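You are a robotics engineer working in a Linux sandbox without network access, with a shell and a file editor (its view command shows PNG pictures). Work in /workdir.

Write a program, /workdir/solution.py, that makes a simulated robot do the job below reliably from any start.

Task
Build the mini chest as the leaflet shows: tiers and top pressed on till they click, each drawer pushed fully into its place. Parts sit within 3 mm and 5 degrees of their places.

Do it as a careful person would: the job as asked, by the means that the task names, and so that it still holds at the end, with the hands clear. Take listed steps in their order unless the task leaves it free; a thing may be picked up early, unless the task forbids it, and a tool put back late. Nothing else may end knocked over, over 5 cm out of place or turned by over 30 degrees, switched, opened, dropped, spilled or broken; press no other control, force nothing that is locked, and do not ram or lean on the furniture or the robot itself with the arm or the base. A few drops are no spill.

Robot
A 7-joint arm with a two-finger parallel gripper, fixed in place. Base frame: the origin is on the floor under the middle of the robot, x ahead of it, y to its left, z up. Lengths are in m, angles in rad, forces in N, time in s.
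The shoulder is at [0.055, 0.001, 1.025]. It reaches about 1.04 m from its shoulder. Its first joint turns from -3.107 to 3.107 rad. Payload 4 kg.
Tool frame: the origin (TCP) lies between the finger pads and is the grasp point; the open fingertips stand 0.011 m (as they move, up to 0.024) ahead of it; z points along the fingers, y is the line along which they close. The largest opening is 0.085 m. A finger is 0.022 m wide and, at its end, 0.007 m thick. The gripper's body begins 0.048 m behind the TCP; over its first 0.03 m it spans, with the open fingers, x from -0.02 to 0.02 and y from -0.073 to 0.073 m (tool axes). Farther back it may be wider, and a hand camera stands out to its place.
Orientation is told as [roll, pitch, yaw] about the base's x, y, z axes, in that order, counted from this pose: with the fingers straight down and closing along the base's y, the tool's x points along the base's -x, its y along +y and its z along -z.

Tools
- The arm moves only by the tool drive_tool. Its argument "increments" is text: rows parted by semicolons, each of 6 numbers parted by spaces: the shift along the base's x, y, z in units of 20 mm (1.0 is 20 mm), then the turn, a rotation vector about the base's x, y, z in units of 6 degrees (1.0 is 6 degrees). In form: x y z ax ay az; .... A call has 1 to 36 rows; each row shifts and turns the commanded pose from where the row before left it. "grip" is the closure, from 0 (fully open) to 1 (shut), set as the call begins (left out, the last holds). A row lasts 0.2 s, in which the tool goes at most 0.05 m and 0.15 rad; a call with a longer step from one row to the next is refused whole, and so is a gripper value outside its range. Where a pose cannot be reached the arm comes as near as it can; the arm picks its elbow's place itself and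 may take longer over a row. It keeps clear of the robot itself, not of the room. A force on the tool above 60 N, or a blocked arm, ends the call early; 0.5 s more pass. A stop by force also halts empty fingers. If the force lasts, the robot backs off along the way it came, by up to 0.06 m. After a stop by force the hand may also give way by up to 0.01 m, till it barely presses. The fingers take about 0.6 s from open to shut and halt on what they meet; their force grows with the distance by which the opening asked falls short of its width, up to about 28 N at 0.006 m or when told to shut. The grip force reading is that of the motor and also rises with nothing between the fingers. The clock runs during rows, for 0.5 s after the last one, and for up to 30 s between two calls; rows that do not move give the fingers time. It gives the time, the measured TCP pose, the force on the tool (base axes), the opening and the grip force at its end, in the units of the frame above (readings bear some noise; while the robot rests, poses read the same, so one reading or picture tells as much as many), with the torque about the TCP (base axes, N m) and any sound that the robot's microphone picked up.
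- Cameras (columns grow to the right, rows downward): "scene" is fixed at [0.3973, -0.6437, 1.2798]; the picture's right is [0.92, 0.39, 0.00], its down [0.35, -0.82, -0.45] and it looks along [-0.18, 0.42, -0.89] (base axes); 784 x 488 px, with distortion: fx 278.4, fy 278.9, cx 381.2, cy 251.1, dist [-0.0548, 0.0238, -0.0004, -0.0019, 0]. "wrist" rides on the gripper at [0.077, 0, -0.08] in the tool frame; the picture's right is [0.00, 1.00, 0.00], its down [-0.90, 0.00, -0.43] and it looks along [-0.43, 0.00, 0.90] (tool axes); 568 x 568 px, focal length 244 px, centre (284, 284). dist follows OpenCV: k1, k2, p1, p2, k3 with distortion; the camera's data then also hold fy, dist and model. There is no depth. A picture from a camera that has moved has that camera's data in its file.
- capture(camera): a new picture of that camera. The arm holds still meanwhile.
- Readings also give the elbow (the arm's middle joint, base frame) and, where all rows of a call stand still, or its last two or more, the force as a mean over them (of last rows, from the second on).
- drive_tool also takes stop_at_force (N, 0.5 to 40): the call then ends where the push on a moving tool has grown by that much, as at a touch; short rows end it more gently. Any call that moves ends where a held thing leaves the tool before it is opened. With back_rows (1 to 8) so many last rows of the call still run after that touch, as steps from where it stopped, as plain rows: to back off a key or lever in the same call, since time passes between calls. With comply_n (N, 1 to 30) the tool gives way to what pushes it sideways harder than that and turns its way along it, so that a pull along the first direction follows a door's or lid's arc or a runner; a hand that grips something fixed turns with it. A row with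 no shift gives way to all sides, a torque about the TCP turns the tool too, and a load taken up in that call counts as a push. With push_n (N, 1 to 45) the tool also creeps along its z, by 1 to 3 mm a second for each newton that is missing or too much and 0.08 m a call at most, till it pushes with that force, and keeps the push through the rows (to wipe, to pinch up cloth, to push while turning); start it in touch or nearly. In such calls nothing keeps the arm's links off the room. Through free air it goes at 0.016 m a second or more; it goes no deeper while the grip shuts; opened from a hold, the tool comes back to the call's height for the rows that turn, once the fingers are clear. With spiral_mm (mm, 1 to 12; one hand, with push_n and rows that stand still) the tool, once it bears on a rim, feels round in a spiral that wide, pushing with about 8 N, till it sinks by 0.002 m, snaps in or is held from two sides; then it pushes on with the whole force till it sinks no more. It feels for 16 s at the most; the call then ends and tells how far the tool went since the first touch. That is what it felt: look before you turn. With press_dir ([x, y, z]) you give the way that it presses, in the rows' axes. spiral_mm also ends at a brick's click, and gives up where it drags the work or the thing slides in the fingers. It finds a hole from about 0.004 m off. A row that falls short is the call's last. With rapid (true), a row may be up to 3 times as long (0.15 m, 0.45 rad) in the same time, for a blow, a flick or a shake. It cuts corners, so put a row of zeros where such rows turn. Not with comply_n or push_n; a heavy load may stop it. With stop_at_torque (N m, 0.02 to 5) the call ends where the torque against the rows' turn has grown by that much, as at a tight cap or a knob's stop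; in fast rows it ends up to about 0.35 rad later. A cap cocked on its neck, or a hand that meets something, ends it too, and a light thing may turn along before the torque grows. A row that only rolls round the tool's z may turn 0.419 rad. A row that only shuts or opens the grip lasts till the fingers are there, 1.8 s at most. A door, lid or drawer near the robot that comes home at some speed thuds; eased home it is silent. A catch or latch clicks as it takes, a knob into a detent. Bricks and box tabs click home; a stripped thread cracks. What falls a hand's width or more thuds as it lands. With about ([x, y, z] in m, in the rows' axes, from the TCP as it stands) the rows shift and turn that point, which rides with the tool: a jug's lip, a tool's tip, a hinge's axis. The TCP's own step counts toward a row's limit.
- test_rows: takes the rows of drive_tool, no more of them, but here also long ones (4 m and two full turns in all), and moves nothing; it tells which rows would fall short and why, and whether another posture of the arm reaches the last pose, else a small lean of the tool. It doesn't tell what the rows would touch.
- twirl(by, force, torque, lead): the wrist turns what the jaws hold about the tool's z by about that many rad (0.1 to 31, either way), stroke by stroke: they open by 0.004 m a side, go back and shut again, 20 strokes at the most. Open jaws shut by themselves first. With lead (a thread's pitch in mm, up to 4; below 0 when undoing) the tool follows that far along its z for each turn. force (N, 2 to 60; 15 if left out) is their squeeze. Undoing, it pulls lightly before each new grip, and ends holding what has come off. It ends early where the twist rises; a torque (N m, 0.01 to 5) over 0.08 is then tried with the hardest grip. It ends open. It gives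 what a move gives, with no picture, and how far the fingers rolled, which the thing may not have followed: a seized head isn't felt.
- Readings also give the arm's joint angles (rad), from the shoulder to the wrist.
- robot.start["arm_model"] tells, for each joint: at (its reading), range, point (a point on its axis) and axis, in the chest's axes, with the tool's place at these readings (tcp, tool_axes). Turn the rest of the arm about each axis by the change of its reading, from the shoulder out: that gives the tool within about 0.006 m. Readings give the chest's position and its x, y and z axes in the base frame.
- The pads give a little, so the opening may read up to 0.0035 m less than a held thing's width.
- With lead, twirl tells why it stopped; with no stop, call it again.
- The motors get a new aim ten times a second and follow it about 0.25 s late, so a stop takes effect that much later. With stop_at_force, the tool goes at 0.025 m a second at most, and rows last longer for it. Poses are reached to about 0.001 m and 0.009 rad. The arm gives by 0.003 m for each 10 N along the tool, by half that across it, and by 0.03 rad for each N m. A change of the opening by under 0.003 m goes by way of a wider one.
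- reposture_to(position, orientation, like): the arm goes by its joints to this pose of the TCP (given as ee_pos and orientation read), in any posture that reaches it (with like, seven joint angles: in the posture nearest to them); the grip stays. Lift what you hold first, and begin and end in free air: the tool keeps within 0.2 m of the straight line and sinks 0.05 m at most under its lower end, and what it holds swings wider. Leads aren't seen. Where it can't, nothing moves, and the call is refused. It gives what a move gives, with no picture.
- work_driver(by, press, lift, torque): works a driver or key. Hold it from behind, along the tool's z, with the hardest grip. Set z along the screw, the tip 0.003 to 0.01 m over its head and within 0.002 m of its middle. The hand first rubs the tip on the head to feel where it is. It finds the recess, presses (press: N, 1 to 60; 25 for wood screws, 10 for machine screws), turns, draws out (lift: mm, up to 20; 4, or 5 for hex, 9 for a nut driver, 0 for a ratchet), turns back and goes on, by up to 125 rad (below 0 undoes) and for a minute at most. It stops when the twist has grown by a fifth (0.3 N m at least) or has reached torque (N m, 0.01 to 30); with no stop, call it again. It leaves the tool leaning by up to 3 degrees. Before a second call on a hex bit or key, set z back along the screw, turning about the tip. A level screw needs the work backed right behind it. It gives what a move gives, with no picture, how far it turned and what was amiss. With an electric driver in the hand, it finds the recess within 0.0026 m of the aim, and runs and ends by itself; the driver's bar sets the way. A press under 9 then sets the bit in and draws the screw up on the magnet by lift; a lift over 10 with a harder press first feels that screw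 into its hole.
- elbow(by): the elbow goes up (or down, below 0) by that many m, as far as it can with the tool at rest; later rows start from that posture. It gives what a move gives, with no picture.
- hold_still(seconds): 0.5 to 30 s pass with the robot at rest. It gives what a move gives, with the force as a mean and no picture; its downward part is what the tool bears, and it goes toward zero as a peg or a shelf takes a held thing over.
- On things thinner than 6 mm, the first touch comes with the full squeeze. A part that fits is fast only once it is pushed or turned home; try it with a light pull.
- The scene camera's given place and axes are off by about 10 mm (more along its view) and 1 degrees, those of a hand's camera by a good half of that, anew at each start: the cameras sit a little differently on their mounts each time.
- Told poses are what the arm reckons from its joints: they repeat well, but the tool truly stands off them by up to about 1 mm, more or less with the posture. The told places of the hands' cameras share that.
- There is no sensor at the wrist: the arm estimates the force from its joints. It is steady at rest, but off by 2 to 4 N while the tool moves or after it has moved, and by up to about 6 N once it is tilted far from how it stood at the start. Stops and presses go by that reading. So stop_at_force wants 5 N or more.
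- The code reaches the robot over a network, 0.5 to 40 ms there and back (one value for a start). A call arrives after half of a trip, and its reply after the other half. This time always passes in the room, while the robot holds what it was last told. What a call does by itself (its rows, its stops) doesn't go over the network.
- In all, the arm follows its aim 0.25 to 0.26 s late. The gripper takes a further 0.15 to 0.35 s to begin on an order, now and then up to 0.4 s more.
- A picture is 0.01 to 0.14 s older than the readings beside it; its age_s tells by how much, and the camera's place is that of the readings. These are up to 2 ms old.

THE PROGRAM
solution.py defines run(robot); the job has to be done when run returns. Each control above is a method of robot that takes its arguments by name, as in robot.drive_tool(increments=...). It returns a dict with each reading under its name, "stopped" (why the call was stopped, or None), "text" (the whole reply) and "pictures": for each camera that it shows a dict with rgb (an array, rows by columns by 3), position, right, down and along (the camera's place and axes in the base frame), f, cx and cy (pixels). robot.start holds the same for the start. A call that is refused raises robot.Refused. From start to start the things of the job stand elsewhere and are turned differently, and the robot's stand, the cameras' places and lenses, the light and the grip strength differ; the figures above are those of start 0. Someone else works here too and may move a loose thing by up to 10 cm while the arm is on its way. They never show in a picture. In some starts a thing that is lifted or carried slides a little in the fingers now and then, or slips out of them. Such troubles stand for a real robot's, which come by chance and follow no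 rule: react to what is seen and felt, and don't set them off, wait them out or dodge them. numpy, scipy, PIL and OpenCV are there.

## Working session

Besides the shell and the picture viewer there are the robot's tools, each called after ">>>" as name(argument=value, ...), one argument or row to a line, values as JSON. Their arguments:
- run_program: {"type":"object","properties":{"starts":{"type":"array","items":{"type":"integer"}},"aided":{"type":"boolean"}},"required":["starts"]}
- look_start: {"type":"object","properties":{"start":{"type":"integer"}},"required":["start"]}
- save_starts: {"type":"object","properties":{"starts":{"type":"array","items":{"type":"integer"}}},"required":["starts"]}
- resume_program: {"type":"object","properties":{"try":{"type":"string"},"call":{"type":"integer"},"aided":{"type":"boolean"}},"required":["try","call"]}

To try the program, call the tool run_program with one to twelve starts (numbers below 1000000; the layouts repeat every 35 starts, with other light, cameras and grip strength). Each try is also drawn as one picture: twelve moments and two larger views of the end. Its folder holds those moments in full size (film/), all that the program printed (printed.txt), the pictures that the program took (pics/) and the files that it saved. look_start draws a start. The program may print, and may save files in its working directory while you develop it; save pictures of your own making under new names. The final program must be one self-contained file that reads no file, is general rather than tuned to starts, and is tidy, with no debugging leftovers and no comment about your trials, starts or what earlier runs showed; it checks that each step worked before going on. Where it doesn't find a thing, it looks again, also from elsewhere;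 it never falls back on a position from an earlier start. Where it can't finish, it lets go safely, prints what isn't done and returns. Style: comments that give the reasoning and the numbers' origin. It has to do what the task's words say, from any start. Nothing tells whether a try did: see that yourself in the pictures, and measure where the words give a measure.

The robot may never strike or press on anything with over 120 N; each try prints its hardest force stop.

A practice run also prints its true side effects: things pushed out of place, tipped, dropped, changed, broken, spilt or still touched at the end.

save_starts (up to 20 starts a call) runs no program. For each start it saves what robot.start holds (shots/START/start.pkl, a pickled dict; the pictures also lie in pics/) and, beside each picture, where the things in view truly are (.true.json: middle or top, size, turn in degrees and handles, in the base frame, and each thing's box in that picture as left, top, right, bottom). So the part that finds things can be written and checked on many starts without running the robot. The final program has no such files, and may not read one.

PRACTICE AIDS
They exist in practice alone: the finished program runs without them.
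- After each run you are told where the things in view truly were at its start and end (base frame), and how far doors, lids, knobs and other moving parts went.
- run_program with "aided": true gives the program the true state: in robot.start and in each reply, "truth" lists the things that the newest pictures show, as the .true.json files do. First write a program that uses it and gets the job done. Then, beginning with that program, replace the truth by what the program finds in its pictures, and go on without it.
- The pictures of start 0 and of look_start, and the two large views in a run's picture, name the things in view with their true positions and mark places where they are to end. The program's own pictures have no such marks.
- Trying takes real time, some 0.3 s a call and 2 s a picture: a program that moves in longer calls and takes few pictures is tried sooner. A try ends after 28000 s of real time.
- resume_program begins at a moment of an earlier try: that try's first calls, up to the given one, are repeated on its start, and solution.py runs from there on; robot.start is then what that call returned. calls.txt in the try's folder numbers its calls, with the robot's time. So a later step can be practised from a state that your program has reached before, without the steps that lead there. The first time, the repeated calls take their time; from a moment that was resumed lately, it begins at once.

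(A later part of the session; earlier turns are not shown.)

```bash
cd /workdir; cat src/c_arm.py src/d_bench.py
```

```text
# ---------------------------------------------------------------------------
# Moving
# ---------------------------------------------------------------------------

# From the robot's arm model: the wrist lies 0.31 m behind the TCP, and the elbow's
# limits keep it between 0.244 and 0.735 m from the shoulder.
SHOULDER = np.array([0.055, 0.001, 1.025])
WRIST_BACK, NEAREST, FARTHEST = 0.31, 0.25, 0.72
MOST_ROWS = 36


def wrist_of(tool):
    return tool[:3, 3] - WRIST_BACK * tool[:3, 2] - SHOULDER


def in_reach(tool):
    return NEAREST <= np.linalg.norm(wrist_of(tool)) <= FARTHEST


def within_reach(tool):
    """The pose, drawn in or out on its level as far as the arm needs."""
    wrist = wrist_of(tool)
    level = np.linalg.norm(wrist[:2])
    least, most = np.sqrt(np.maximum(np.array([NEAREST, FARTHEST]) ** 2 - wrist[2] ** 2, 0.2 ** 2))
    return shift(*wrist[:2] * (np.clip(level, least, most) / level - 1)) @ tool


def heading_of(tool):
    """Where the side opposite the camera points; the same as the yaw for a part."""
    return np.arctan2(-tool[0, 1], tool[1, 1])


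def bearing_of(tool):
    return np.arctan2(*wrist_of(tool)[1::-1])


def twist_of(tool):
    """About the last joint's angle: zero with the camera on the side away from the robot."""
    return wrap(heading_of(tool) - bearing_of(tool) - np.pi)


def rows_along(start, path, step, turn_step):
    rows = []
    for goal in path:
        move = goal[:3, 3] - start[:3, 3]
        spin = Rotation.from_matrix(goal[:3, :3] @ start[:3, :3].T).as_rotvec()
        count = max(1, int(np.ceil(max(np.linalg.norm(move) / step, np.linalg.norm(spin) / turn_step))))
        rows += [" ".join(f"{v:.5f}" for v in np.r_[move / (20 * MM), spin / (6 * DEG)] / count)] * count
        start = goal
    return rows


class Arm:
    def __init__(self, robot):
        self.robot, self.reading = robot, robot.start
        self.aim = self.tool  # where the rows sent so far are reckoned to hold the tool
        self.mount = inverse(self.tool) @ camera_pose(robot.start["pictures"]["wrist"])
        self.balance = None  # the camera's white balance, once a view of the board has given it
        self.snaps = self.pops = 0  # how often a joint was heard to click home, and to let go

    @property
    def tool(self):
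        return shift(*self.reading["ee_pos"]) @ turn("xyz", self.reading["orientation"]) @ FINGERS_DOWN

    @property
    def gap(self):
        return self.reading["finger_gap"]

    def _listen(self, reply):
        heard = str(reply.get("heard", ""))
        self.snaps += heard.count("snap")
        self.pops += heard.count("pop")
        return reply

    def view(self):
        picture = self._listen(self.robot.capture(camera="wrist"))["pictures"]["wrist"]
        return View(picture, self.tool @ self.mount, self.tool, self.gap, self.balance)

    def move(self, *path, opening=None, step=40 * MM, rest=1, **options):
        """Goes through the poses, then rests for some rows. Returns why it stopped, or None."""
        path = [*path, *[path[-1]] * rest]
        rows = rows_along(self.aim, path, step, 8 * DEG)
        if opening is not None:
            options["grip"] = float(np.clip(1 - opening / MAX_GAP, 0, 1))
        for first in range(0, len(rows), MOST_ROWS):
            increments = ";".join(rows[first:first + MOST_ROWS])
            self.reading = self._listen(self.robot.drive_tool(increments=increments, **options))
            if self.reading["stopped"]:
                break
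        # A small miss is partly sag, which lasts, and partly the motors' steps of a tenth
        # of a degree, which do not. So the next move makes up for half of it only.
        small = not self.reading["stopped"] and self.miss(path[-1]) < 2.5 * MM
        self.aim = path[-1] @ nudge(0.5 * offset(path[-1], self.tool)) if small else self.tool
        return self.reading["stopped"]

    def miss(self, goal):
        return np.linalg.norm(goal[:3, 3] - self.tool[:3, 3])

    def set_fingers(self, opening):
        # Up to 0.75 s pass before the fingers start, and a whole stroke takes 0.6 s.
        self.move(self.aim, opening=opening, rest=3)

    def press(self, depth):
        """Aims this much lower for a moment; the arm's give makes 1.6 N or more of each millimetre.

        Under a load the hand also strains away from the robot, with a quarter of that load.
        Some 5 N sideways at its top pry the chest's joints open, so the press leans inwards.
        """
        start, bearing = self.aim, bearing_of(self.aim)
        low = shift(-0.15 * depth * np.cos(bearing), -0.15 * depth * np.sin(bearing), -depth) @ start
        self.move(low, low, low, start, step=2 * MM)

    @property
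    def contorted(self):
        """Whether the elbow has swung far aside or the wrist has flipped, as happens close to the robot."""
        _, _, upper_arm, _, forearm, _, _ = self.reading["joint angles"]
        return max(abs(upper_arm), abs(forearm)) > 60 * DEG

    def reposture(self, goal):
        """Goes there by the joints, ending with the elbow up and the wrist in the arm's plane."""
        orientation = Rotation.from_matrix((goal @ FINGERS_DOWN)[:3, :3]).as_euler("xyz")
        like = [float(bearing_of(goal)), 0.3, 0, 1.5, 0, 1.35, float(twist_of(goal))]
        try:
            self.reading = self._listen(self.robot.reposture_to(position=goal[:3, 3].tolist(),
                                                                orientation=orientation.tolist(), like=like))
        except self.robot.Refused:
            return False
        self.aim = self.tool
        return True

    def turns_to(self, goal):
        """The changes of heading that end at this pose's, the easiest for the last joint first.

        That joint ends at 175 degrees either way; a swing of the elbow adds some 35 more.
        """
        *_, forearm, wrist, last = self.reading["joint angles"]
        now = twist_of(self.tool)
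        now += 2 * np.pi * np.round((last + forearm * np.cos(wrist) - now) / (2 * np.pi))
        twists = [t for t in twist_of(goal) + 2 * np.pi * np.arange(-1, 2) if abs(t) < 215 * DEG]
        twists.sort(key=lambda t: abs(t) + 0.1 * abs(t - now))
        return [t - now + bearing_of(goal) - bearing_of(self.tool) for t in twists]

    def can_follow(self, path, then=()):
        stride = int(np.ceil(len(path) / (MOST_ROWS - 2 - len(then))))
        rows = rows_along(self.aim, [*path[::stride], path[-1], *then], np.inf, np.inf)
        return "would fall short" not in self._listen(self.robot.test_rows(increments=";".join(rows)))


def arc(start, goal):
    """Points between two poses that lead around the robot, not over it."""
    ends = [(np.hypot(x, y), np.arctan2(y, x), z) for x, y, z in (start[:3, 3] - SHOULDER, goal[:3, 3] - SHOULDER)]
    return [SHOULDER + (radius * np.cos(bearing), radius * np.sin(bearing), z)
            for radius, bearing, z in np.linspace(*ends, 10)[1:-1]]


def sweep(start, goal, turn_by, via=()):
    """Poses from start to goal, a row apart, with the heading changing by `turn_by`."""
    line = np.array([start[:3, 3], *via, goal[:3, 3]])
    run = np.r_[0, np.cumsum(np.linalg.norm(np.diff(line[:, :2], axis=0), axis=1) + 1e-9)]
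    level = turn("z", -heading_of(start)) @ pose(start[:3, :3])
    tilt = offset(level, turn("z", -heading_of(goal)) @ pose(goal[:3, :3]))
    count = int(np.ceil(max(run[-1] / (35 * MM), (abs(turn_by) + np.linalg.norm(tilt)) / (7.5 * DEG))))
    return [shift(*(np.interp(s * run[-1], run, axis) for axis in line.T))
            @ turn("z", heading_of(start) + s * turn_by) @ level @ nudge(s * tilt)
            for s in np.linspace(0, 1, count + 1)]


# ---------------------------------------------------------------------------
# What is where, and where there is room
# ---------------------------------------------------------------------------

LANES = boxes((-84, 84, -168, -45, 0, 200))[0]  # what the hand needs in front of the chest

ROUGH = spread(5, 5, 5, 5, 5, 6)       # a pose from an outline
TUMBLED = spread(6, 6, 6, 9, 9, 9)     # the same, where any side may be up
CLOSE = spread(3, 3, 3, 3, 3, 3)       # a pose from an earlier fit
FLAT = spread(2, 2, 0.4, 0.2, 0.2, 2)  # a thing that stands on the board


def clearance(points, obstacles):
    """A lower bound of the distance from the points to some (pose, box); below zero inside."""
    least = np.inf
    for T, box in obstacles:
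        local = apply(inverse(T), points)
        least = min(least, np.maximum(box[0] - local, local - box[1]).max(1).min())
    return least


def level_at(T, height):
    return shift(T[0, 3], T[1, 3], height) @ turn("z", heading_of(T))


class Bench:
    """The chest as far as it is built, and the parts that are still loose."""

    def __init__(self, plinth):
        self.jig = self.chest = plinth
        self.level = plinth[2, 3]
        # Until the leaflet has been seen, it may stand anywhere behind the board.
        self.leaflet = (plinth @ shift(0, BOARD[1, 1], BOARD[0, 2]) @ SHEET_LEAN, SHEET_BOX * (1.5, 1, 1))
        self.built, self.height = PLINTH, PLINTH_HEIGHT
        self.drawers = []       # (part, its place in the chest)
        self.demand = SURE_FIT  # the quality from which a loose part counts as seen
        self.loose = [Part("tier", row[0]) for row in LEAFLET] + [Part("top", "white")]
        self.loose += [Part("drawer", colour) for row in LEAFLET for colour in row[1:]]

    def placed(self, but=None):
        return [part for part in self.loose if part.sure and part is not but]

    def ground(self):
        return [(self.jig, BOARD), (self.jig, TABLE)]

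    def tall(self):
        return [self.leaflet, (self.chest, self.built.bounds)]

    def fixtures(self):
        """The leaflet, the jig, and the chest with its pegs and knobs."""
        top = self.built.bounds[1, 2] / MM
        chest = boxes((-68, 68, -45, 45, 0, min(top, self.height / MM)), *pegs(top - 6))
        knob = boxes((-7, 7, 0, 11, -7, 7))[0] + KNOB
        return [self.leaflet, (self.jig, JIG.bounds), *[(self.chest, box) for box in chest],
                *[(self.chest @ home, knob) for _, home in self.drawers]]

    def things(self, but=None):
        return self.fixtures() + [(part.pose, part.shape.bounds) for part in self.placed(but)]

    def hiders(self, but=None):
        return [(self.built.bounds[None], self.chest),
                *[(part.shape.bounds[None], part.pose) for part in self.placed(but)]]

    # -- keeping track of the loose parts --

    def update(self, view, wanted=None):
        """Measures anew the known parts that show well, then looks for those that are unknown or gone."""
        for part in self.placed():
            ray = part.pose[:3, 3] - view.camera[:3, 3]
            steep = -ray[2] > 0.6 * np.linalg.norm(ray)
            if part is wanted or steep and Edges(view, part.shape, part.pose, self.hiders(part), 3).visible > 0.45:
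                self._confirm(view, part)
        for part in self.loose:
            if not part.sure:
                self._search(view, part)

    def _measure(self, view, part, guess, scatter):
        others = self.hiders(part)
        found = fit(view, part.shape, guess, scatter, others)
        # One view is weak along its ray, so a part counts as flat on the board unless it shows otherwise.
        ray = found.pose[:3, 3] - view.camera[:3, 3]
        dropped = shift(*ray * (self.level - found.pose[2, 3]) / ray[2]) @ found.pose
        flat = fit(view, part.shape, level_at(dropped, self.level), FLAT, others, rounds=1)
        found = flat if flat.quality > found.quality - 0.03 else found
        if part.kind != "top":
            found = right_way_round(view, part.shape, found, others)
        # A fit that has caught on the wrong wall hangs partly over something else.
        return found._replace(quality=found.quality * min(1, filling(view, part.shape, found.pose, others) / 0.85) ** 2)

    def _note(self, view, part, found):
        sharpness = found.visible / np.linalg.norm(found.pose[:3, 3] - view.camera[:3, 3])
        if not part.sure or sharpness > 0.8 * part.sharpness:
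            part.pose, part.sharpness, part.seen_in = found.pose, sharpness, view
        part.sure = True

    def _confirm(self, view, part):
        found = self._measure(view, part, part.pose, CLOSE)
        if found.quality < self.demand + 0.08:
            found = max(found, self._measure(view, part, part.pose, 1.6 * ROUGH), key=lambda found: found.quality)
        if found.quality > self.demand:
            self._note(view, part, found)
        else:
            part.sure = False

    def _search(self, view, part):
        self._adopt(view, part, footprints(view, part.shape, part.colour, self.level, 6))
        if part.fallen and not part.sure:
            # It may lie any way up, and on anything.
            known = [apply(other.pose, corners(other.shape.bounds)) for other in self.placed()
                     if other.colour == part.colour]
            for guesses in silhouettes(view, part.shape, part.colour, known, 40):
                fits = [fit(view, part.shape, guess, TUMBLED, self.hiders(part))
                        for guess in guesses if self._possible(part, guess, 30 * MM)]
                self._adopt(view, part, [found.pose for found in sorted(fits, key=lambda found: -found.quality)[:3]])

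    def _adopt(self, view, part, guesses):
        fits = [self._measure(view, part, guess, ROUGH) for guess in guesses if self._possible(part, guess)]
        fits = [found for found in fits
                if found.quality > self.demand + 0.08 * (found.visible < 0.8) and found.visible > 0.45
                and self._possible(part, found.pose)]
        if fits:
            self._note(view, part, max(fits, key=lambda found: found.quality))
            # Half of the white top looks much like a white drawer.
            for other in self.placed(part):
                other.sure = self._possible(other, other.pose)

    def _possible(self, part, T, slack=10 * MM):
        """Whether this part can be there: resting on something, and not inside what is at least as large."""
        core = apply(T, np.array([[0, 0, 8 * MM]]))
        x, y, _ = apply(inverse(self.jig), core)[0]
        larger = [(other.pose, other.shape.bounds) for other in self.placed(part)
                  if other.kind != "drawer" or part.kind == "drawer"]
        if not (abs(x) < 0.6 and -0.26 < y < 0.3 and clearance(core, larger + self.tall()) > 0):
            return False
        beneath = [(other.pose, other.shape.bounds) for other in self.loose if other is not part and other.pose is not None]
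        sunk = apply(raised(T, -slack), part.shape.skin)
        return sunk[:, 2].min() > self.level + BOARD[0, 2] - 2 * slack \
            and clearance(sunk, self.ground() + self.fixtures() + beneath) < 0

    # -- ways for the hand --

    def route(self, start, goal, turn_by, body, loaded):
        """Up, across and down. `body` is the hand with its load, as points in tool axes.

        A load goes low and around the chest, so that it has no long fall if it slips.
        """
        tops = [apply(part.pose, corners(part.shape.bounds))[:, 2].max() for part in self.placed()]
        floor = max([self.level + 30 * MM, *tops]) + 15 * MM
        vias = [()]
        if loaded:
            for end in (start, goal):
                x, _, z = apply(inverse(self.jig), end[:3, 3])
                vias.append([apply(self.jig, np.array([x, -0.135, z]))])
        ways = []
        for via in vias:
            poses = sweep(start, goal, turn_by, via)
            if loaded:
                poses = [raised(T, min(start[2, 3], goal[2, 3]) - T[2, 3]) for T in poses]
            heights = np.array([self.lifted_clear(T, body, floor)[2, 3] for T in poses])
            # The arm cuts corners, so it rises a row early and sinks a row late.
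            heights = np.max([np.r_[heights[0], heights[:-1]], heights, np.r_[heights[1:], heights[-1]]], 0)
            way = [within_reach(raised(T, height - T[2, 3])) for T, height in zip(poses, heights)]
            ways.append((heights.max() + heights.mean() + 0.002 * len(way), way))
        way = min(ways, key=lambda entry: entry[0])[1]
        return [way[0], *way, way[-1], goal]

    def lifted_clear(self, tool, body, floor=0.0):
        tool = raised(tool, max(0, floor - apply(tool, body)[:, 2].min()))
        while tool[2, 3] < self.level + 0.4 and clearance(apply(within_reach(tool), body), self.tall()) < 11 * MM:
            tool = raised(tool, 10 * MM)
        return tool

    def spots(self, part, shunned=()):
        """Free places on the board for this part, near and roomy ones first."""
        outline = skin(part.shape.bounds[None] * (1, 1, 0) + (0, 0, 5 * MM), 12 * MM)
        things = [*self.things(part), *shunned]
        spots = []
        for x, y, yaw in itertools.product(np.arange(-0.33, 0.34, 0.03), np.arange(-0.17, 0.06, 0.022),
                                           np.arange(0, 360, 30) * DEG):
            local = shift(x, y) @ turn("z", yaw)
            edge = apply(local, outline)[:, :2]
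            if (edge > BOARD[0, :2]).all() and (edge < BOARD[1, :2]).all():
                spot = self.jig @ local
                room = clearance(apply(spot, outline), things)
                if room > 5 * MM:
                    way = np.linalg.norm((spot - part.pose)[:2, 3])
                    spots.append((way + 0.03 * abs(wrap(heading_of(spot) - heading_of(part.pose)))
                                  - 8 * min(room, 25 * MM), spot))
        return [spot for _, spot in sorted(spots, key=lambda entry: entry[0])]


# ---------------------------------------------------------------------------
# Grips
# ---------------------------------------------------------------------------

class Grip:
    """The tool's pose in a part's frame. With a `final` grip the part can be built in."""

    def __init__(self, tip, heading, lean, width, final):
        self.width, self.opening = width * MM, (width + 13) * MM
        self.pose = shift(*np.array(tip) * MM) @ pointing(heading * DEG, lean * DEG) @ shift(z=-tip_ahead(self.width))
        self.lean, self.final = lean * DEG, final
        self.failures = 0

    @property
    def skin(self):
        return hand_skin(self.opening)


def grips_for(kind):
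    """Fingers astride a wall or around a drawer, leaning along it, and as deep as they go.

    A strong lean serves to reach far out, and to turn a fallen part upright.
    """
    walls = [(np.eye(4), box) for box in shape_of(kind, "white").solid]
    height, floor = {"tier": (40, 3), "top": (18, 4), "drawer": (30, 3)}[kind]
    if kind == "drawer":
        holds = [(0, y, 90, 54, False) for y in (-25, 0, 25)] + [(x, 0, 90, 3, False) for x in (-25.5, 25.5)]
        holds += [(x, y, 0, width, False) for x in (-10, 0, 10) for y, width in ((41, 3), (-46.5, 14))]
    else:
        # Only from the divider does a press bear on all four pegs.
        holds = [(0, 2, 90, 5, True)] + [(x, 0, 90, 10, False) for x in (-63, 63)]
        holds += [(x, y, 0, 4, False) for x in (-30, 30) for y in ((43,) if kind == "tier" else (43, -43))]
    grips = []
    for (x, y, heading, width, final), lean, side in itertools.product(holds, range(-60, 61, 5), (0, 180)):
        # The fingertip's lower corner stays clear of the floor, and 9 mm or more below the rim.
        corner = 11 * abs(np.sin(lean * DEG))
        for z in np.arange(max(floor + 3.5 + corner, height - 26), height - 9 + corner):
            grip = Grip((x, y, z), heading + side, lean, width, final and abs(lean) <= 35)
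            if clearance(apply(grip.pose, grip.skin), walls) > 3.4 * MM:
                # A drawer's front wall is held together with the knob, which a pad has to cover.
                across, _, ahead = apply(inverse(grip.pose), KNOB)
                if width != 14 or abs(across) < 10 * MM and ahead < tip_ahead(grip.width) - 2 * MM:
                    grips.append(grip)
                break
    if kind == "drawer":
        # Held by its front, a drawer goes 50 mm into its bay. The lower the bay, the more the hand
        # has to lean to clear the chest; the nearer the chest, the less the arm lets it.
        grips += [Grip((0, y, 8 + 0.14 * lean), 90, lean, 54, True)
                  for y in (-25, -30) for lean in np.arange(10, 31, 2.5)]
    return grips
```

```bash
cd /workdir; sed -n 1,380p src/e_job.py
```

```text
# ---------------------------------------------------------------------------
# The job
# ---------------------------------------------------------------------------

HOVER = 55 * MM      # above a grip: the fingertips clear the parts, and the camera sees them well
STAGING = 15 * MM    # between a drawer and the chest's face while it is lined up
INSERTION = 50 * MM  # more than half a drawer, so that it stays when let go
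TOUCH = 9            # N; the force reading drifts by up to 4 N while the arm moves
PUSH_LEAN = 30 * DEG  # keeps the hand's body off the chest while the fingertips are at its face
JOINTS = len(LEAFLET) + 1
# How far a view may correct the chest's pose: a clear one, and one in which a held part hides most of it.
CHEST_SEEN, CHEST_HIDDEN = spread(1.5, 1.2, 1.2, 0.15, 0.15, 0.4), spread(0.5, 0.5, 0.4, 0.1, 0.1, 0.2)


def backed_off(tool, distance):
    return within_reach(tool @ shift(z=-distance))


def looking_at(point, heading, lean, distance, aside=0.0):
    """The tool pose that has the point in the middle of what the fingers leave of the picture."""
    return within_reach(shift(*point) @ pointing(heading, lean) @ shift(-77 * MM, aside, 80 * MM - distance))


def drawn_out(home, gap):
    """A drawer's pose in line with its bay, its back `gap` before the face, midway between floor and rail."""
    return shift(home[0, 3], -HALF_DEPTH - gap - DRAWER_HALF, home[2, 3] + 1 * MM)


class Builder:
    def __init__(self, robot):
        self.robot, self.arm = robot, Arm(robot)
        self.bench = None
        self.chance = np.random.default_rng(0)  # lets a second attempt differ from the first
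        self.grips = {kind: grips_for(kind) for kind in ("tier", "top", "drawer")}
        self.held = self.grip = self.in_hand = None  # the part, the grip, the part's pose in tool axes

    # -- moving about --

    @property
    def body(self):
        """The hand with its load, as points in tool axes."""
        if self.held:
            return np.r_[self.grip.skin, apply(self.in_hand, self.held.shape.skin)]
        return hand_skin(MAX_GAP)

    def way_to(self, goal, then=()):
        """A route to the goal from which the poses `then` are in reach too, or None."""
        for turn_by in self.arm.turns_to(goal):
            if self.bench:
                way = self.bench.route(self.arm.tool, goal, turn_by, self.body, bool(self.held))
            else:
                way = [within_reach(T) for T in sweep(self.arm.tool, goal, turn_by, arc(self.arm.tool, goal))]
            if self.arm.can_follow(way, then):
                return way
        return None

    def travel(self, goal, then=(), opening=None):
        way = self.way_to(goal, then)
        if way is None:
            raise Trouble("the arm finds no way there")
        self.go(*way, opening=opening, rest=2)

    def go(self, *path, **options):
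        """A move on which nothing should be met."""
        stopped = self.move(*path, **options)
        if stopped or self.arm.miss(path[-1]) > 8 * MM:
            raise Trouble(f"a move fell short ({stopped})")

    def move(self, *path, **options):
        stopped = self.arm.move(*path, **options)
        self.check_hold()
        return stopped

    def check_hold(self):
        # The pads give by up to 3.5 mm; shut on nothing, the fingers read zero.
        if self.held and self.arm.gap < max(self.grip.width - 6 * MM, 0.8 * MM):
            part, self.held = self.held, None
            part.pose, part.fallen = level_at(self.arm.tool @ self.in_hand, self.bench.level), True
            raise Trouble(f"the {part} slipped out of the fingers")

    def straighten(self):
        """Rows cannot undo a contorted posture. The joints can, high up and in front of the board.

        With the fingers leaning outwards the wrist is nearly straight, so it flips with little swing.
        """
        free = shift(*SHOULDER[:2], self.bench.level + 0.35) @ turn("z", bearing_of(self.bench.jig)) @ shift(0.43)
        tool = self.arm.tool
        self.arm.move(within_reach(raised(tool, free[2, 3] - tool[2, 3])), rest=0)
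        for lean in np.array([30, 40, 35, 50]) * DEG:
            outwards = free @ turn("y", -lean)
            self.arm.move(outwards @ pointing(np.pi + twist_of(tool)))
            if self.arm.miss(free) < 0.05 and self.arm.reposture(outwards @ pointing(np.pi)):
                return

    def look(self, wanted=None):
        view = self.arm.view()
        self.bench.update(view, wanted)
        return view

    # -- finding things --

    def board_places(self):
        """Where to look for the plinth: the board as the scene camera sees it, then all around."""
        picture = self.robot.start["pictures"]["scene"]
        grid = level_grid(SHOULDER, 1.0, 0.01)
        blue = View(picture, camera_pose(picture)).plan("board", grid, TABLE_HEIGHT)
        blue *= np.abs(np.linalg.norm(grid - SHOULDER[:2], axis=2) - 0.6) < 0.3
        blue = cv2.GaussianBlur(blue.astype(np.float32), (0, 0), 14)
        x, y = grid[np.unravel_index(blue.argmax(), blue.shape)] - SHOULDER[:2]
        for bearing in np.arctan2(y, x) + np.array([0, 25, -25, 55, -55, 85, -85]) * DEG:
            yield bearing, np.r_[SHOULDER[:2] + 0.57 * np.array([np.cos(bearing), np.sin(bearing)]), TABLE_HEIGHT]

    def find_plinth(self):
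        for bearing, point in self.board_places():
            try:
                self.travel(looking_at(point, bearing + np.pi, 0, 0.4), opening=MAX_GAP)
            except Trouble:
                continue
            view = self.arm.view()
            found = plinth_in(view, [guess for height in TABLE_HEIGHT + np.array([0, -0.03, 0.03])
                                     for guess in footprints(view, PLINTH, "white", height, 5)])
            if found.quality > GOOD_FIT and found.visible > 0.8:
                return view, level_at(found.pose, found.pose[2, 3])
        raise Trouble("the plinth is nowhere to be seen")

    def calibrate(self):
        """The camera is up to a centimetre off its told place; five views of the plinth tell where it is.

        They differ in heading, lean, distance and place in the picture, as otherwise an
        error of the mount could pass for one of the plinth.
        """
        self.bench = self.arm.balance = None
        first, plinth = self.find_plinth()
        self.bench, self.arm.balance = Bench(plinth), first.balance
        if self.arm.contorted:
            self.straighten()
        views = [first]
        for heading, lean, distance, aside in ((-70, 0, 0.19, 0.11), (0, -25, 0.22, 0),
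                                               (70, 0, 0.19, -0.11), (150, 25, 0.2, 0)):
            heading = bearing_of(plinth) + np.pi + (heading + self.chance.uniform(-10, 10)) * DEG
            self.travel(looking_at(plinth[:3, 3], heading, lean * DEG, distance, aside))
            views.append(self.arm.view())
        fits = [plinth_in(view, [plinth, *footprints(view, PLINTH, "white", plinth[2, 3], 3)]) for view in views]
        if min(found.quality for found in fits) < GOOD_FIT - 0.1:
            raise Trouble("the plinth does not show well enough to calibrate the camera")
        poses = [found.pose for found in fits]
        mount, plinth, miss = calibrate(views, poses, self.arm.mount, plinth)
        if miss > 0.5:
            raise Trouble("the views of the plinth do not agree")
        self.arm.mount, self.bench = mount, Bench(plinth)
        sheet = leaflet_in(views, plinth)
        if sheet is not None:
            self.bench.leaflet = (sheet, SHEET_BOX)
        for view in views:
            self.bench.update(view)

    def look_down(self, x, y, height, heading=0.0):
        """A look at a point of the board, if the arm gets there."""
        jig = self.bench.jig
        goal = looking_at(apply(jig, np.array([x, y, 0])), heading_of(jig) - np.pi / 2 + heading, 0, height)
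        way = self.way_to(goal)
        if way:
            self.go(*way, opening=MAX_GAP, rest=2)
            self.look()

    def survey(self):
        """Looks until all loose parts are known: where each was last, along the board, then from aside."""
        for part in self.bench.loose:
            if not part.sure and part.pose is not None:
                self.look_down(*apply(inverse(self.bench.jig), part.pose[:3, 3])[:2], 0.3)
        looks = [(x, -0.04, 0.33, np.pi / 2) for x in (0.32, 0.1, -0.14, -0.36)]
        looks += [(x, y, 0.27) for y, side in ((0.07, 1), (-0.15, -1)) for x in side * np.linspace(-0.4, 0.4, 4)]
        while not all(part.sure for part in self.bench.loose):
            if not looks:
                # In poor light even a true fit may fall short; or the part has been knocked over.
                for part in self.bench.loose:
                    part.fallen |= not part.sure
                self.bench.demand = max(self.bench.demand - 0.05, GOOD_FIT + 0.05)
                return
            self.look_down(*looks.pop(0))

    # -- taking and putting down --

    def ranked(self, part, T, grips):
        """Those of the grips that reach the part at pose T and leave room, as (cost, grip), best first."""
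        things, ranks = self.bench.things(part), []
        for grip in grips:
            tool = T @ grip.pose
            if in_reach(tool) and tool[2, 2] < -np.cos(65 * DEG):
                hand = apply(tool, grip.skin)
                room = clearance(hand, things)
                if room > 3 * MM and clearance(hand, self.bench.ground()) > MM:
                    stretch = max(0, np.linalg.norm(wrist_of(tool)) - 0.675)
                    strain = max(0, abs(twist_of(tool)) - 150 * DEG)
                    lean = max(abs(grip.lean), np.arccos(min(-tool[2, 2], 1)))
                    ranks.append((lean + 10 * stretch + strain + 50 * max(0, 10 * MM - room)
                                  + 0.3 * (not grip.final) + 0.5 * grip.failures, grip))
        return sorted(ranks, key=lambda entry: entry[0])

    def choices(self, parts, grips):
        ranks = [(cost, part, grip) for part in parts if part.sure
                 for cost, grip in self.ranked(part, part.pose, grips)]
        return [(part, grip) for _, part, grip in sorted(ranks, key=lambda entry: entry[0])]

    def approach(self, part, grip):
        tool = part.pose @ grip.pose
        return self.way_to(within_reach(raised(tool, HOVER)), [tool])

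    def take(self, part, grip, way):
        """Follows the way to above the part, measures it from there and grips it."""
        self.go(*way, opening=MAX_GAP, rest=2)
        expected, part.sharpness = part.pose, 0.0
        if self.look(part) is not part.seen_in or not part.sure:
            part.sure = False
            raise Trouble(f"the {part} is not where it was")
        if part.kind == "top" and expected[:3, 0] @ part.pose[:3, 0] < 0:
            part.pose = part.pose @ HALF_TURN
        moved = offset(expected, part.pose)
        if np.linalg.norm(moved[:3]) > 15 * MM or np.linalg.norm(moved[3:]) > 12 * DEG \
                or not self.ranked(part, part.pose, [grip]):
            raise Trouble(f"the {part} lies otherwise than it seemed")
        tool = part.pose @ grip.pose
        ready = backed_off(tool, 45 * MM)
        self.go(ready, opening=grip.opening, rest=3)
        self.move(tool, stop_at_force=TOUCH)
        if self.arm.miss(tool) > 4 * MM:
            grip.failures += 1
            self.arm.move(ready)
            raise Trouble(f"the fingers met something on the way to the {part}")
        self.arm.set_fingers(0)
        if not max(grip.width - 5 * MM, 0.8 * MM) < self.arm.gap < grip.width + 3 * MM:
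            grip.failures += 1
            self.arm.set_fingers(grip.opening)
            self.arm.move(ready)
            raise Trouble(f"the fingers did not close on the {part}")
        self.held, self.grip, self.in_hand = part, grip, inverse(self.arm.tool) @ part.pose
        part.sure = False

    def carrying(self, T):
        """The tool pose that has the held part at T."""
        return T @ inverse(self.in_hand)

    def measure_held(self, view):
        """A small slide in the fingers is allowed for; after a large one the part has to be taken anew."""
        fits = [fit(view, self.held.shape, view.tool @ self.in_hand, scatter) for scatter in (CLOSE, TUMBLED)]
        found = max(fits, key=lambda found: found.quality)
        if self.held.kind != "top":
            found = right_way_round(view, self.held.shape, found, ())
        slide = offset(view.tool, found.pose @ self.grip.pose)
        if found.quality < GOOD_FIT or np.linalg.norm(slide[:3]) > 9 * MM or np.linalg.norm(slide[3:]) > 6 * DEG:
            raise Trouble(f"the {self.held} does not sit in the fingers as it was taken")
        self.in_hand = inverse(view.tool) @ found.pose

    def let_go(self):
        part, self.held = self.held, None
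        self.arm.set_fingers(self.grip.opening)
        return part

    def put_down(self, spots):
        """Sets the held part down on the first spot that the arm gets to; failing that, right below."""
        for spot in spots:
            tool = spot @ self.grip.pose
            way = self.way_to(within_reach(raised(tool, 45 * MM)), [tool])
            if way:
                self.go(*way, rest=2)
                break
        else:
            tool = raised(self.arm.tool, self.bench.level - (self.arm.tool @ inverse(self.grip.pose))[2, 3])
        # A part that has swung in the fingers touches early, and a second push settles it.
        for _ in range(2):
            if self.arm.miss(tool) > 3 * MM:
                self.move(raised(tool, -0.5 * MM), stop_at_force=6)
        part = self.let_go()
        part.pose, part.sure, part.sharpness = tool @ inverse(self.grip.pose), True, 0.0
        self.go(backed_off(self.arm.tool, 45 * MM))

    def spots_for(self, part, spots, *grip_sets, most_twist=np.pi):
        """A few of the spots, well apart, at which a grip of each set reaches the part."""
        def reached(spot, grips):
            return any(self.ranked(part, spot, [grip]) for grip in grips if abs(twist_of(spot @ grip.pose)) <= most_twist)

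        chosen = []
        for spot in spots:
            apart = all(np.linalg.norm(offset(other, spot) * (1, 1, 0, 0, 0, 0.08)) > 0.1 for other in chosen)
            if apart and all(reached(spot, grips) for grips in grip_sets):
                chosen.append(spot)
                if len(chosen) == 4:
                    break
        return chosen

    def relocate(self, parts, finals):
        """Moves one of the parts to a place where one of the grips `finals` can take it."""
        shunned = [(self.bench.jig, LANES)] * (parts[0].kind == "drawer")
        free = {part: self.bench.spots(part, shunned) for part in parts if part.sure}
        for part, grip in self.choices(parts, self.grips[parts[0].kind])[:25]:
            spots = self.spots_for(part, free[part], [grip], finals, most_twist=165 * DEG)
            way = spots and self.approach(part, grip)
            if way:
                self.take(part, grip, way)
                self.put_down(spots)
                return
        for part in parts:
            part.sure = False
        raise Trouble(f"no grip reaches the {parts[0]}")

    def final_grips(self, kind, places):
        """The grips that can hold such a part at all the poses `places` at the chest."""
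        fixtures = self.bench.ground() + self.bench.fixtures()
        rooms = {grip: min(clearance(apply(T @ grip.pose, grip.skin), fixtures) for T in places)
                 for grip in self.grips[kind] if grip.final and all(in_reach(T @ grip.pose) for T in places)}
        least = 4 * MM if max(rooms.values(), default=0) > 4 * MM else 1.5 * MM
        return [grip for grip, room in rooms.items() if room > least]

    def fetch(self, parts, places):
        """Takes one of these like parts with a grip that also serves at the poses `places`."""
        finals = self.final_grips(parts[0].kind, places)
        for _ in range(3):
            if not any(part.sure for part in parts):
                raise Trouble(f"no {parts[0]} is to be seen")
            for part, grip in self.choices(parts, finals):
                if grip not in finals:
                    continue
                if not self.way_to(places[0] @ grip.pose, [T @ grip.pose for T in places[1:]]):
                    finals.remove(grip)
                    continue
                way = self.approach(part, grip)
                if way:
                    return self.take(part, grip, way)
            if not finals:
                break
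            self.relocate(parts, finals)
        raise Trouble(f"the {parts[0]} cannot be taken so that it can be built in")

    # -- tiers and top --

    def before_chest(self, view):
        """What hides some of the chest in this view."""
        others = [(part.shape.solid, self.bench.chest @ home) for part, home in self.bench.drawers]
        others += [(JIG.solid, self.bench.jig), *self.bench.hiders()[1:]]
        if self.held:
            others.append((self.held.shape.solid, view.tool @ self.in_hand))
        return others

    def track_chest(self, view, scatter):
        """The plinth has play in its jig, and the arm's own error differs with its posture."""
        found = fit(view, self.bench.built, self.bench.chest, scatter, self.before_chest(view))
        # The hand shades the chest, and this near its known pose a weak fit is a true one too.
        if found.quality > GOOD_FIT - 0.1:
            self.bench.chest = found.pose

    def look_past_held(self, tool):
        """From this pose the held part hides the chest, so the hand draws back to show its top."""
        heading = heading_of(tool)
        back = np.array([np.cos(heading), np.sin(heading), 0])
        # From 110 mm off the chest's middle, the camera sees about half of that top.
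        distance = max(0, 110 * MM + (tool @ self.arm.mount - self.bench.chest)[:3, 3] @ back)
        way = self.way_to(within_reach(self.bench.lifted_clear(shift(*distance * back) @ tool, self.body)))
        if way:
            self.go(*way, rest=2)
            view = self.arm.view()
            self.measure_held(view)
            self.track_chest(view, CHEST_SEEN)

    def click_on(self, seat):
        """Lines the held part up with the pegs, lowers it onto them and presses till it clicks."""
        def tool(height, aside=np.eye(4)):
            return self.carrying(self.bench.chest @ aside @ raised(seat, height))

        snaps = self.arm.snaps
        # The holes leave the pegs less than a millimetre, so later tries feel around by that much.
        for x, y in ((0, 0), (0, 0), (1, 0), (-1, 0), (0, 1), (0, -1)):
            aside = shift(x * MM, y * MM)
            self.look_past_held(tool(PEG_HEIGHT + 25 * MM))
            self.travel(tool(PEG_HEIGHT + 12 * MM), [tool(0)])
            view = self.arm.view()
            self.measure_held(view)
            self.track_chest(view, CHEST_HIDDEN)
            # On the pegs the part comes to rest 1 mm high, and some 5 N take it the rest of the way.
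            for height in (PEG_HEIGHT + 6 * MM, PEG_HEIGHT + 2 * MM, 1 * MM):
                self.move(tool(height, aside), step=4 * MM)
```

```bash
cd /workdir; sed -n 381,900p src/e_job.py; cat dev/hook.py dev/build.sh
```

```text
            if self.arm.miss(tool(1 * MM, aside)) < 2.5 * MM:
                for depth in (6 * MM, 10 * MM):
                    if self.arm.snaps == snaps:
                        self.arm.press(depth)
            if self.arm.snaps > snaps:
                return
            self.move(raised(self.arm.tool, 20 * MM))
        raise Trouble(f"the {self.held} does not click on")

    def stack(self, kind, colour):
        bench = self.bench
        seat = shift(z=bench.height)
        parts = [part for part in bench.loose if (part.kind, part.colour) == (kind, colour)]
        self.fetch(parts, [bench.chest @ raised(seat, PEG_HEIGHT + gap) for gap in (12 * MM, 0)])
        self.click_on(seat)
        part = self.let_go()
        bench.loose.remove(part)
        bench.built = bench.built.joined(part.shape, seat[:3, 3])
        bench.height += TIER_HEIGHT
        self.arm.move(backed_off(self.arm.tool, 45 * MM))

    # -- drawers --

    def look_at_chest(self):
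        """From the front and above, the hand leaning as it does with a drawer."""
        chest = self.bench.chest
        self.travel(within_reach(chest @ shift(0, -0.1, 0.2) @ pointing(np.pi / 2, 22 * DEG)), opening=MAX_GAP)
        view = self.look()
        self.track_chest(view, CHEST_SEEN)
        return view

    def clear_lane(self, home, colour):
        """Moves aside what lies in the way to this bay, and returns the drawers to choose from.

        A drawer that belongs in the bay may stay, and is then the only choice.
        """
        lane = LANES * (0.6, 1, 1) + home[:3, 3] * (1, 0, 1) - (0, 0, 8 * MM)
        for _ in range(len(self.bench.loose) + 1):
            inside = [part for part in self.bench.placed()
                      if clearance(apply(part.pose, part.shape.skin), [(self.bench.chest, lane)]) < 0]
            wrong = [part for part in inside if part.colour != colour]
            if not wrong and len(inside) < 2:
                return inside or [part for part in self.bench.loose if part.colour == colour]
            self.relocate(wrong or inside, [grip for grip in self.grips["drawer"] if grip.final and grip.lean > 20 * DEG])
        raise Trouble("the way to the bay stays blocked")

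    def depth_in_bay(self):
        """How far the back of the held drawer is behind the chest's face."""
        drawer = inverse(self.bench.chest) @ self.arm.tool @ self.in_hand
        return apply(drawer, np.array([0, DRAWER_HALF, 15 * MM]))[1] + HALF_DEPTH

    def chest_tilt(self, view):
        """How far the chest is tipped back over its hind edge."""
        def match(tilt):
            T = self.bench.chest @ shift(y=HALF_DEPTH) @ turn("x", -tilt) @ shift(y=-HALF_DEPTH)
            return Edges(view, self.bench.built, T, self.before_chest(view), 3).nearest(1.5)[1].mean()

        return max(np.arange(0, 6, 0.25) * DEG, key=match)

    def withdraw(self, distance):
        self.arm.move(shift(*-distance * self.bench.chest[:3, 1]) @ self.arm.tool, step=10 * MM)

    def enter(self, home):
        """Lines the held drawer up with its bay and puts it half in."""
        def tool(gap, aside=np.eye(4)):
            return self.carrying(self.bench.chest @ aside @ drawn_out(home, gap))

        self.travel(raised(tool(STAGING), 20 * MM), [tool(STAGING), tool(-INSERTION)])
        self.go(tool(STAGING), stop_at_force=TOUCH)
        # Rounded edges guide a drawer in from about 1.5 mm off, so later tries feel around by that much.
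        for x, z in ((0, 0), (0, 0), (1.5, 0), (-1.5, 0), (0, 1.5), (0, -1.5)):
            aside = shift(x * MM, 0, z * MM)
            view = self.arm.view()
            self.measure_held(view)
            self.track_chest(view, CHEST_HIDDEN)
            if not self.arm.can_follow([tool(STAGING)], [tool(-INSERTION)]):
                raise Trouble(f"the arm cannot line the {self.held} up with its bay")
            for gap in (9, 6, 3):
                self.move(tool(gap * MM, aside), step=10 * MM)
            # A drawer that misses may tip the chest before it is felt, so a picture has to tell.
            stopped = self.move(tool(-6 * MM, aside), stop_at_force=6, step=2 * MM)
            if not stopped and self.chest_tilt(self.arm.view()) * (home[2, 3] + 15 * MM) < 2.5 * MM:
                self.move(tool(-INSERTION, aside), stop_at_force=TOUCH, step=5 * MM)
                if self.arm.miss(tool(-INSERTION, aside)) < 6 * MM:
                    return
            self.withdraw(self.depth_in_bay() + STAGING)
        raise Trouble(f"the {self.held} does not go into its bay")

    def insert(self, home, colour):
        bench = self.bench
        parts = self.clear_lane(home, colour)
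        self.fetch(parts, [bench.chest @ drawn_out(home, gap) for gap in (STAGING, -INSERTION)])
        part = self.held
        try:
            self.enter(home)
        except Trouble:
            # Whatever comes next starts upwards, so the hand first has to come out of the bay.
            there = offset(bench.chest @ home, self.arm.tool @ self.in_hand)
            depth = self.depth_in_bay()
            if np.abs(there[[0, 2]]).max() > 10 * MM or depth < 0:
                raise
            self.withdraw(depth + STAGING)
            if self.held:
                raise
        bench.loose.remove(part)
        bench.drawers.append((part, home))
        if self.held:
            self.let_go()
            self.push_home(home, self.grip.lean, home[1, 3] - drawn_out(home, -INSERTION)[1, 3], 1.5 * MM)

    def fingertip_at(self, point, lean=PUSH_LEAN):
        """The tool pose that has the leading edge of the shut fingers at this point of the chest."""
        return self.bench.chest @ shift(*point) @ pointing(np.pi / 2, lean) @ shift(11 * MM, 0, -tip_ahead(0))

    def push_home(self, home, lean, out, beyond):
        """Pushes the knob with shut fingers, from `out` before its place to `beyond` it."""
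        def tool(y):
            return self.fingertip_at(home[:3, 3] + KNOB + (0, y, 0), lean)

        self.go(tool(-out - 8 * MM), step=15 * MM)
        self.arm.set_fingers(0)
        if not self.move(tool(-4 * MM), stop_at_force=TOUCH, step=5 * MM):
            self.move(tool(beyond), stop_at_force=6, step=1.5 * MM)
        self.withdraw(20 * MM)

    def standing_out(self, view, part, home):
        """How far a drawer stands out of its place; infinite if its edges do not show."""
        chest = self.bench.chest
        others = [(self.bench.built.solid, chest)]
        fits = [fit(view, part.shape, chest @ home @ shift(y=-out), spread(0.7, 4, 0.7, 0.5, 0.5, 0.5), others)
                for out in np.array([0, 10, 20, 30, 40]) * MM]
        found = max(fits, key=lambda found: found.quality)
        return -offset(chest @ home, found.pose)[1] if found.quality > GOOD_FIT else np.inf

    def close(self, part, home, view):
        """Checks in the view that the drawer is home, and pushes again if not. Returns the last view."""
        bench = self.bench
        for beyond in (2.5 * MM, 3.5 * MM, None):
            if filling(view, part.shape, bench.chest @ home, [(bench.built.solid, bench.chest)]) < 0.5:
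                bench.drawers = [entry for entry in bench.drawers if entry[0] is not part]
                bench.loose.append(part)
                raise Trouble(f"the {part} is not in its bay")
            out = self.standing_out(view, part, home)
            if out < 2 * MM:
                return view
            if beyond:
                out = min(out, 2 * DRAWER_HALF)
                self.travel(self.fingertip_at(home[:3, 3] + KNOB - (0, out + 12 * MM, 0)), opening=0)
                self.push_home(home, PUSH_LEAN, out, beyond)
                view = self.look_at_chest()
        raise Trouble(f"the {part} does not go fully home")

    def fill(self, row, side, colour):
        home = shift(side * BAY_X, DRAWER_HOME, PLINTH_HEIGHT + row * TIER_HEIGHT + BAY_FLOOR)
        if not any(np.allclose(home, place) for _, place in self.bench.drawers):
            self.insert(home, colour)
        self.close(*self.bench.drawers[-1], self.look_at_chest())

    def finish(self):
        """Presses again where a joint may have let go, then checks all drawers once more.

        A joint clicks only when its own part is pressed: the top on its divider, a tier
        through the knob of a drawer.
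        """
        bench = self.bench
        # Where the fingers' leading edge is when their slanted end touches.
        points = [np.array([0, 15 * MM, bench.built.bounds[1, 2] + 11 * MM])]
        points += [home[:3, 3] + KNOB + (0, 7 * MM, 10 * MM) for _, home in bench.drawers[::-2]]
        for point in points:
            if self.arm.snaps - self.arm.pops < JOINTS:
                before = self.fingertip_at(np.array([point[0], -80 * MM, point[2] + 5 * MM]))
                self.travel(before, opening=0)
                self.go(self.fingertip_at(point + (0, 0, 5 * MM)), self.fingertip_at(point), step=10 * MM)
                self.arm.press(5 * MM)
                self.go(self.fingertip_at(point + (0, 0, 5 * MM)), before, step=10 * MM)
        view = self.look_at_chest()
        for part, home in bench.drawers:
            view = self.close(part, home, view)
        if self.arm.snaps - self.arm.pops < JOINTS:
            raise Trouble("a joint was heard to let go and does not click again")

    # -- the whole --

    def set_aside(self):
        self.held.pose = self.arm.tool @ self.in_hand
        self.put_down(self.spots_for(self.held, self.bench.spots(self.held), [self.grip]))

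    def recover(self, thorough):
        """Puts down what the hand holds, finds what is lost, and if `thorough` sees all parts anew."""
        if self.held:
            self.set_aside()
        if self.arm.contorted:
            self.straighten()
        if thorough:
            for part in self.bench.loose:
                part.sure = False
        self.survey()

    def persist(self, name, step, *arguments):
        for attempt in range(12):
            try:
                if self.bench and step != self.calibrate:
                    self.recover(thorough=attempt % 4 == 3)
                step(*arguments)
                return True
            except (Trouble, self.robot.Refused) as trouble:
                print(f"{name}: {trouble}")
        return False

    def give_up(self):
        """Sets down what the hand still holds, and lifts the hand clear."""
        with contextlib.suppress(Trouble, self.robot.Refused):
            if self.held:
                self.set_aside()
        with contextlib.suppress(Trouble, self.robot.Refused):
            if self.held:
                self.put_down([])
        self.arm.move(raised(self.arm.tool, 80 * MM), stop_at_force=TOUCH)

    def build(self):
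        steps = [("finding the plinth", self.calibrate)]
        steps += [(f"{row[0]} tier", self.stack, "tier", row[0]) for row in LEAFLET]
        steps += [("top", self.stack, "top", "white"), ("look at the chest", self.look_at_chest)]
        steps += [(f"{('left', 'right')[side > 0]} drawer of row {row + 1}", self.fill, row, side, colour)
                  for row in range(3) for side, colour in zip((-1, 1), LEAFLET[row][1:])]
        steps.append(("last check", self.finish))
        for done, step in enumerate(steps):
            if not self.persist(*step):
                self.give_up()
                print("Not done:", ", ".join(name for name, *_ in steps[done:]))
                return
        print("The chest is built.")


def run(robot):
    Builder(robot).build()


# ======================= development hook =======================
import pickle as _pk, time as _tm, traceback as _tb
_LOG=open('log.txt','w'); _V=[]; _B=[None]
def _log(*a):
    b=_B[0]; print('%6.1f'%(b.arm.reading.get('time',0) if b else 0),*a,file=_LOG); _LOG.flush()
def _p(T,ref=None):
    b=_B[0]
    if ref is None: ref=b.bench.jig if b.bench else np.eye(4)
    D=inverse(ref)@T; e=Rotation.from_matrix(D[:3,:3]).as_euler('xyz',degrees=True)
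    return '(%.1f %.1f %.1f | %.1f %.1f %.1f)'%(*(D[:3,3]*1000),*e)
_print=print
def print(*a,**k):
    if 'file' not in k: _log('PRINT',*a)
    _print(*a,**k)
_view=Arm.view
def _v(self):
    v=_view(self); v.index=len(_V); _V.append(dict(tool=v.tool,gap=v.gap,camera=v.camera,fits=[],pic={k:x for k,x in v.picture.items() if k!='rgb'})); _log('view',v.index); return v
Arm.view=_v
_H=[]; _li=Arm._listen
def _l(self,reply):
    if reply.get('heard'): _H.append(str(reply['heard'])); _log('HEARD',reply['heard'])
    return _li(self,reply)
Arm._listen=_l
_mv=Arm.move
def _m(self,*path,**o):
    t=_tm.time(); _H.clear(); r=_mv(self,*path,**o); R=self.reading
    b=_B[0]; ref=b.bench.jig[:3,:3] if b.bench else np.eye(3)
    _log('  move',len(path),{k:(round(v,4) if isinstance(v,float) else v) for k,v in o.items()},'at',np.round((ref.T@(self.tool[:3,3]-(b.bench.jig[:3,3] if b.bench else 0)))*1000,1),'err',np.round(ref.T@(self.tool[:3,3]-path[-1][:3,3])*1000,1),'F',np.round(ref.T@np.array(R['ft_force']),1),'gap',R['finger_gap'],'q',np.round(R['joint angles'],1)[[2,4,5,6]],' '.join(_H).upper(),(r or '')[:70],'%.1fs'%(_tm.time()-t))
    return r
Arm.move=_m
_cf=Arm.can_follow
def _c(self,path,then=()):
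    t=_tm.time(); r=_cf(self,path,then); _log('  test',r,'%.1fs'%(_tm.time()-t)); return r
Arm.can_follow=_c
def _wrap(cls,name,after=None,before=None):
    f=getattr(cls,name)
    def g(self,*a,**k):
        if before: before(self,*a,**k)
        r=f(self,*a,**k)
        if after: after(self,r,*a,**k)
        return r
    setattr(cls,name,g)
def _rec(view,tag,shape,f):
    if hasattr(view,'index'): _V[view.index]['fits'].append((tag,(shape.solid,shape.tints,shape.points,shape.along),f.pose,f.quality))
_wrap(Bench,'_measure',lambda s,r,view,part,g,sc:(_log('    meas',part,'q %.2f vis %.2f fill %.2f'%(r.quality,r.visible,filling(view,part.shape,r.pose,s.hiders(part))),_p(r.pose,s.jig),'search' if sc is ROUGH else ''),_rec(view,str(part),part.shape,r)))
_wrap(Builder,'take',before=lambda s,part,grip,way:_log('TAKE',part,_p(part.pose),'grip w',round(grip.width*1000),'lean',round(grip.lean/DEG,1),'final',grip.final))
_wrap(Builder,'put_down',before=lambda s,spots:_log('PUT',s.held,[_p(x) for x in spots]))
_fit=fit; _all=[]
def fit(*a,**k):
    r=_fit(*a,**k); _all.append(r); return r
_mh=Builder.measure_held
def _h(s,view):
    _all.clear()
    try: _mh(s,view)
    finally:
        f=max(_all,key=lambda f:f.quality); _log('    held q %.2f vis %.2f'%f[1:],_p(inverse(view.tool)@f.pose,inverse(s.grip.pose)),'in chest',_p(f.pose,s.bench.chest),['%.2f'%x.quality for x in _all]); _rec(view,'held',s.held.shape,f)
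Builder.measure_held=_h
_wrap(Builder,'track_chest',lambda s,r,view,*a:(_log('    chest q %.2f vis %.2f'%_all[-1][1:],_p(_all[-1].pose)),_rec(view,'chest',s.bench.built,_all[-1])))
_wrap(Builder,'chest_tilt',lambda s,r,view:_log('    TILT %.2f'%(r/DEG)))
_wrap(Builder,'standing_out',lambda s,r,view,part,home:_log('OUT',part,round(r*1000,1),'fill %.2f'%filling(view,part.shape,s.bench.chest@home,[(s.bench.built.solid,s.bench.chest)])))
_wrap(Arm,'reposture',lambda s,r,g:_log('REPOSTURE',r,s.reading['joint angles'],s.reading['stopped'],round(s.miss(g)*1000)))
_wrap(Arm,'press',before=lambda s,d:_log('PRESS',d))
_wrap(Builder,'calibrate',lambda s,r:_log('CAL',_p(s.bench.jig,np.eye(4)),_p(s.arm.mount,_M0[0]),'leaflet',_p(s.bench.leaflet[0])))
_wrap(Builder,'persist',before=lambda s,name,*a:_log('STEP',name,'cpu %.0f wall %.0f'%(_tm.process_time(),_tm.time()-_T0)))
_tr=[0]; _MAXTR=14
def print(*a,**k):
    if 'file' not in k:
        _log('PRINT',*a)
        if ': ' in str(a[0]) and 'Traceback' not in str(a[0]):
            _tr[0]+=1
            if _tr[0]>_MAXTR: raise RuntimeError('too many troubles')
    _print(*a,**k)
np.set_printoptions(suppress=True)
_M0=[None]; _T0=_tm.time()
def run(robot):
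    b=_B[0]=Builder(robot); _M0[0]=b.arm.mount
    try: b.build()
    except Exception as e: _log(_tb.format_exc()); _print('EXC',repr(e))
    _log('JOINTS',b.arm.snaps,b.arm.pops); _print('joints',b.arm.snaps,b.arm.pops)
    _log('END cpu %.0f wall %.0f'%(_tm.process_time(),_tm.time()-_T0))
    _pk.dump(_V,open('views.pkl','wb'))
#!/bin/bash
cd /workdir; if [ "$1" = final ]; then cat src/*.py > solution.py; else cat src/*.py dev/hook.py $2 > solution.py; fi; python3 -m py_compile solution.py && wc -l solution.py
```

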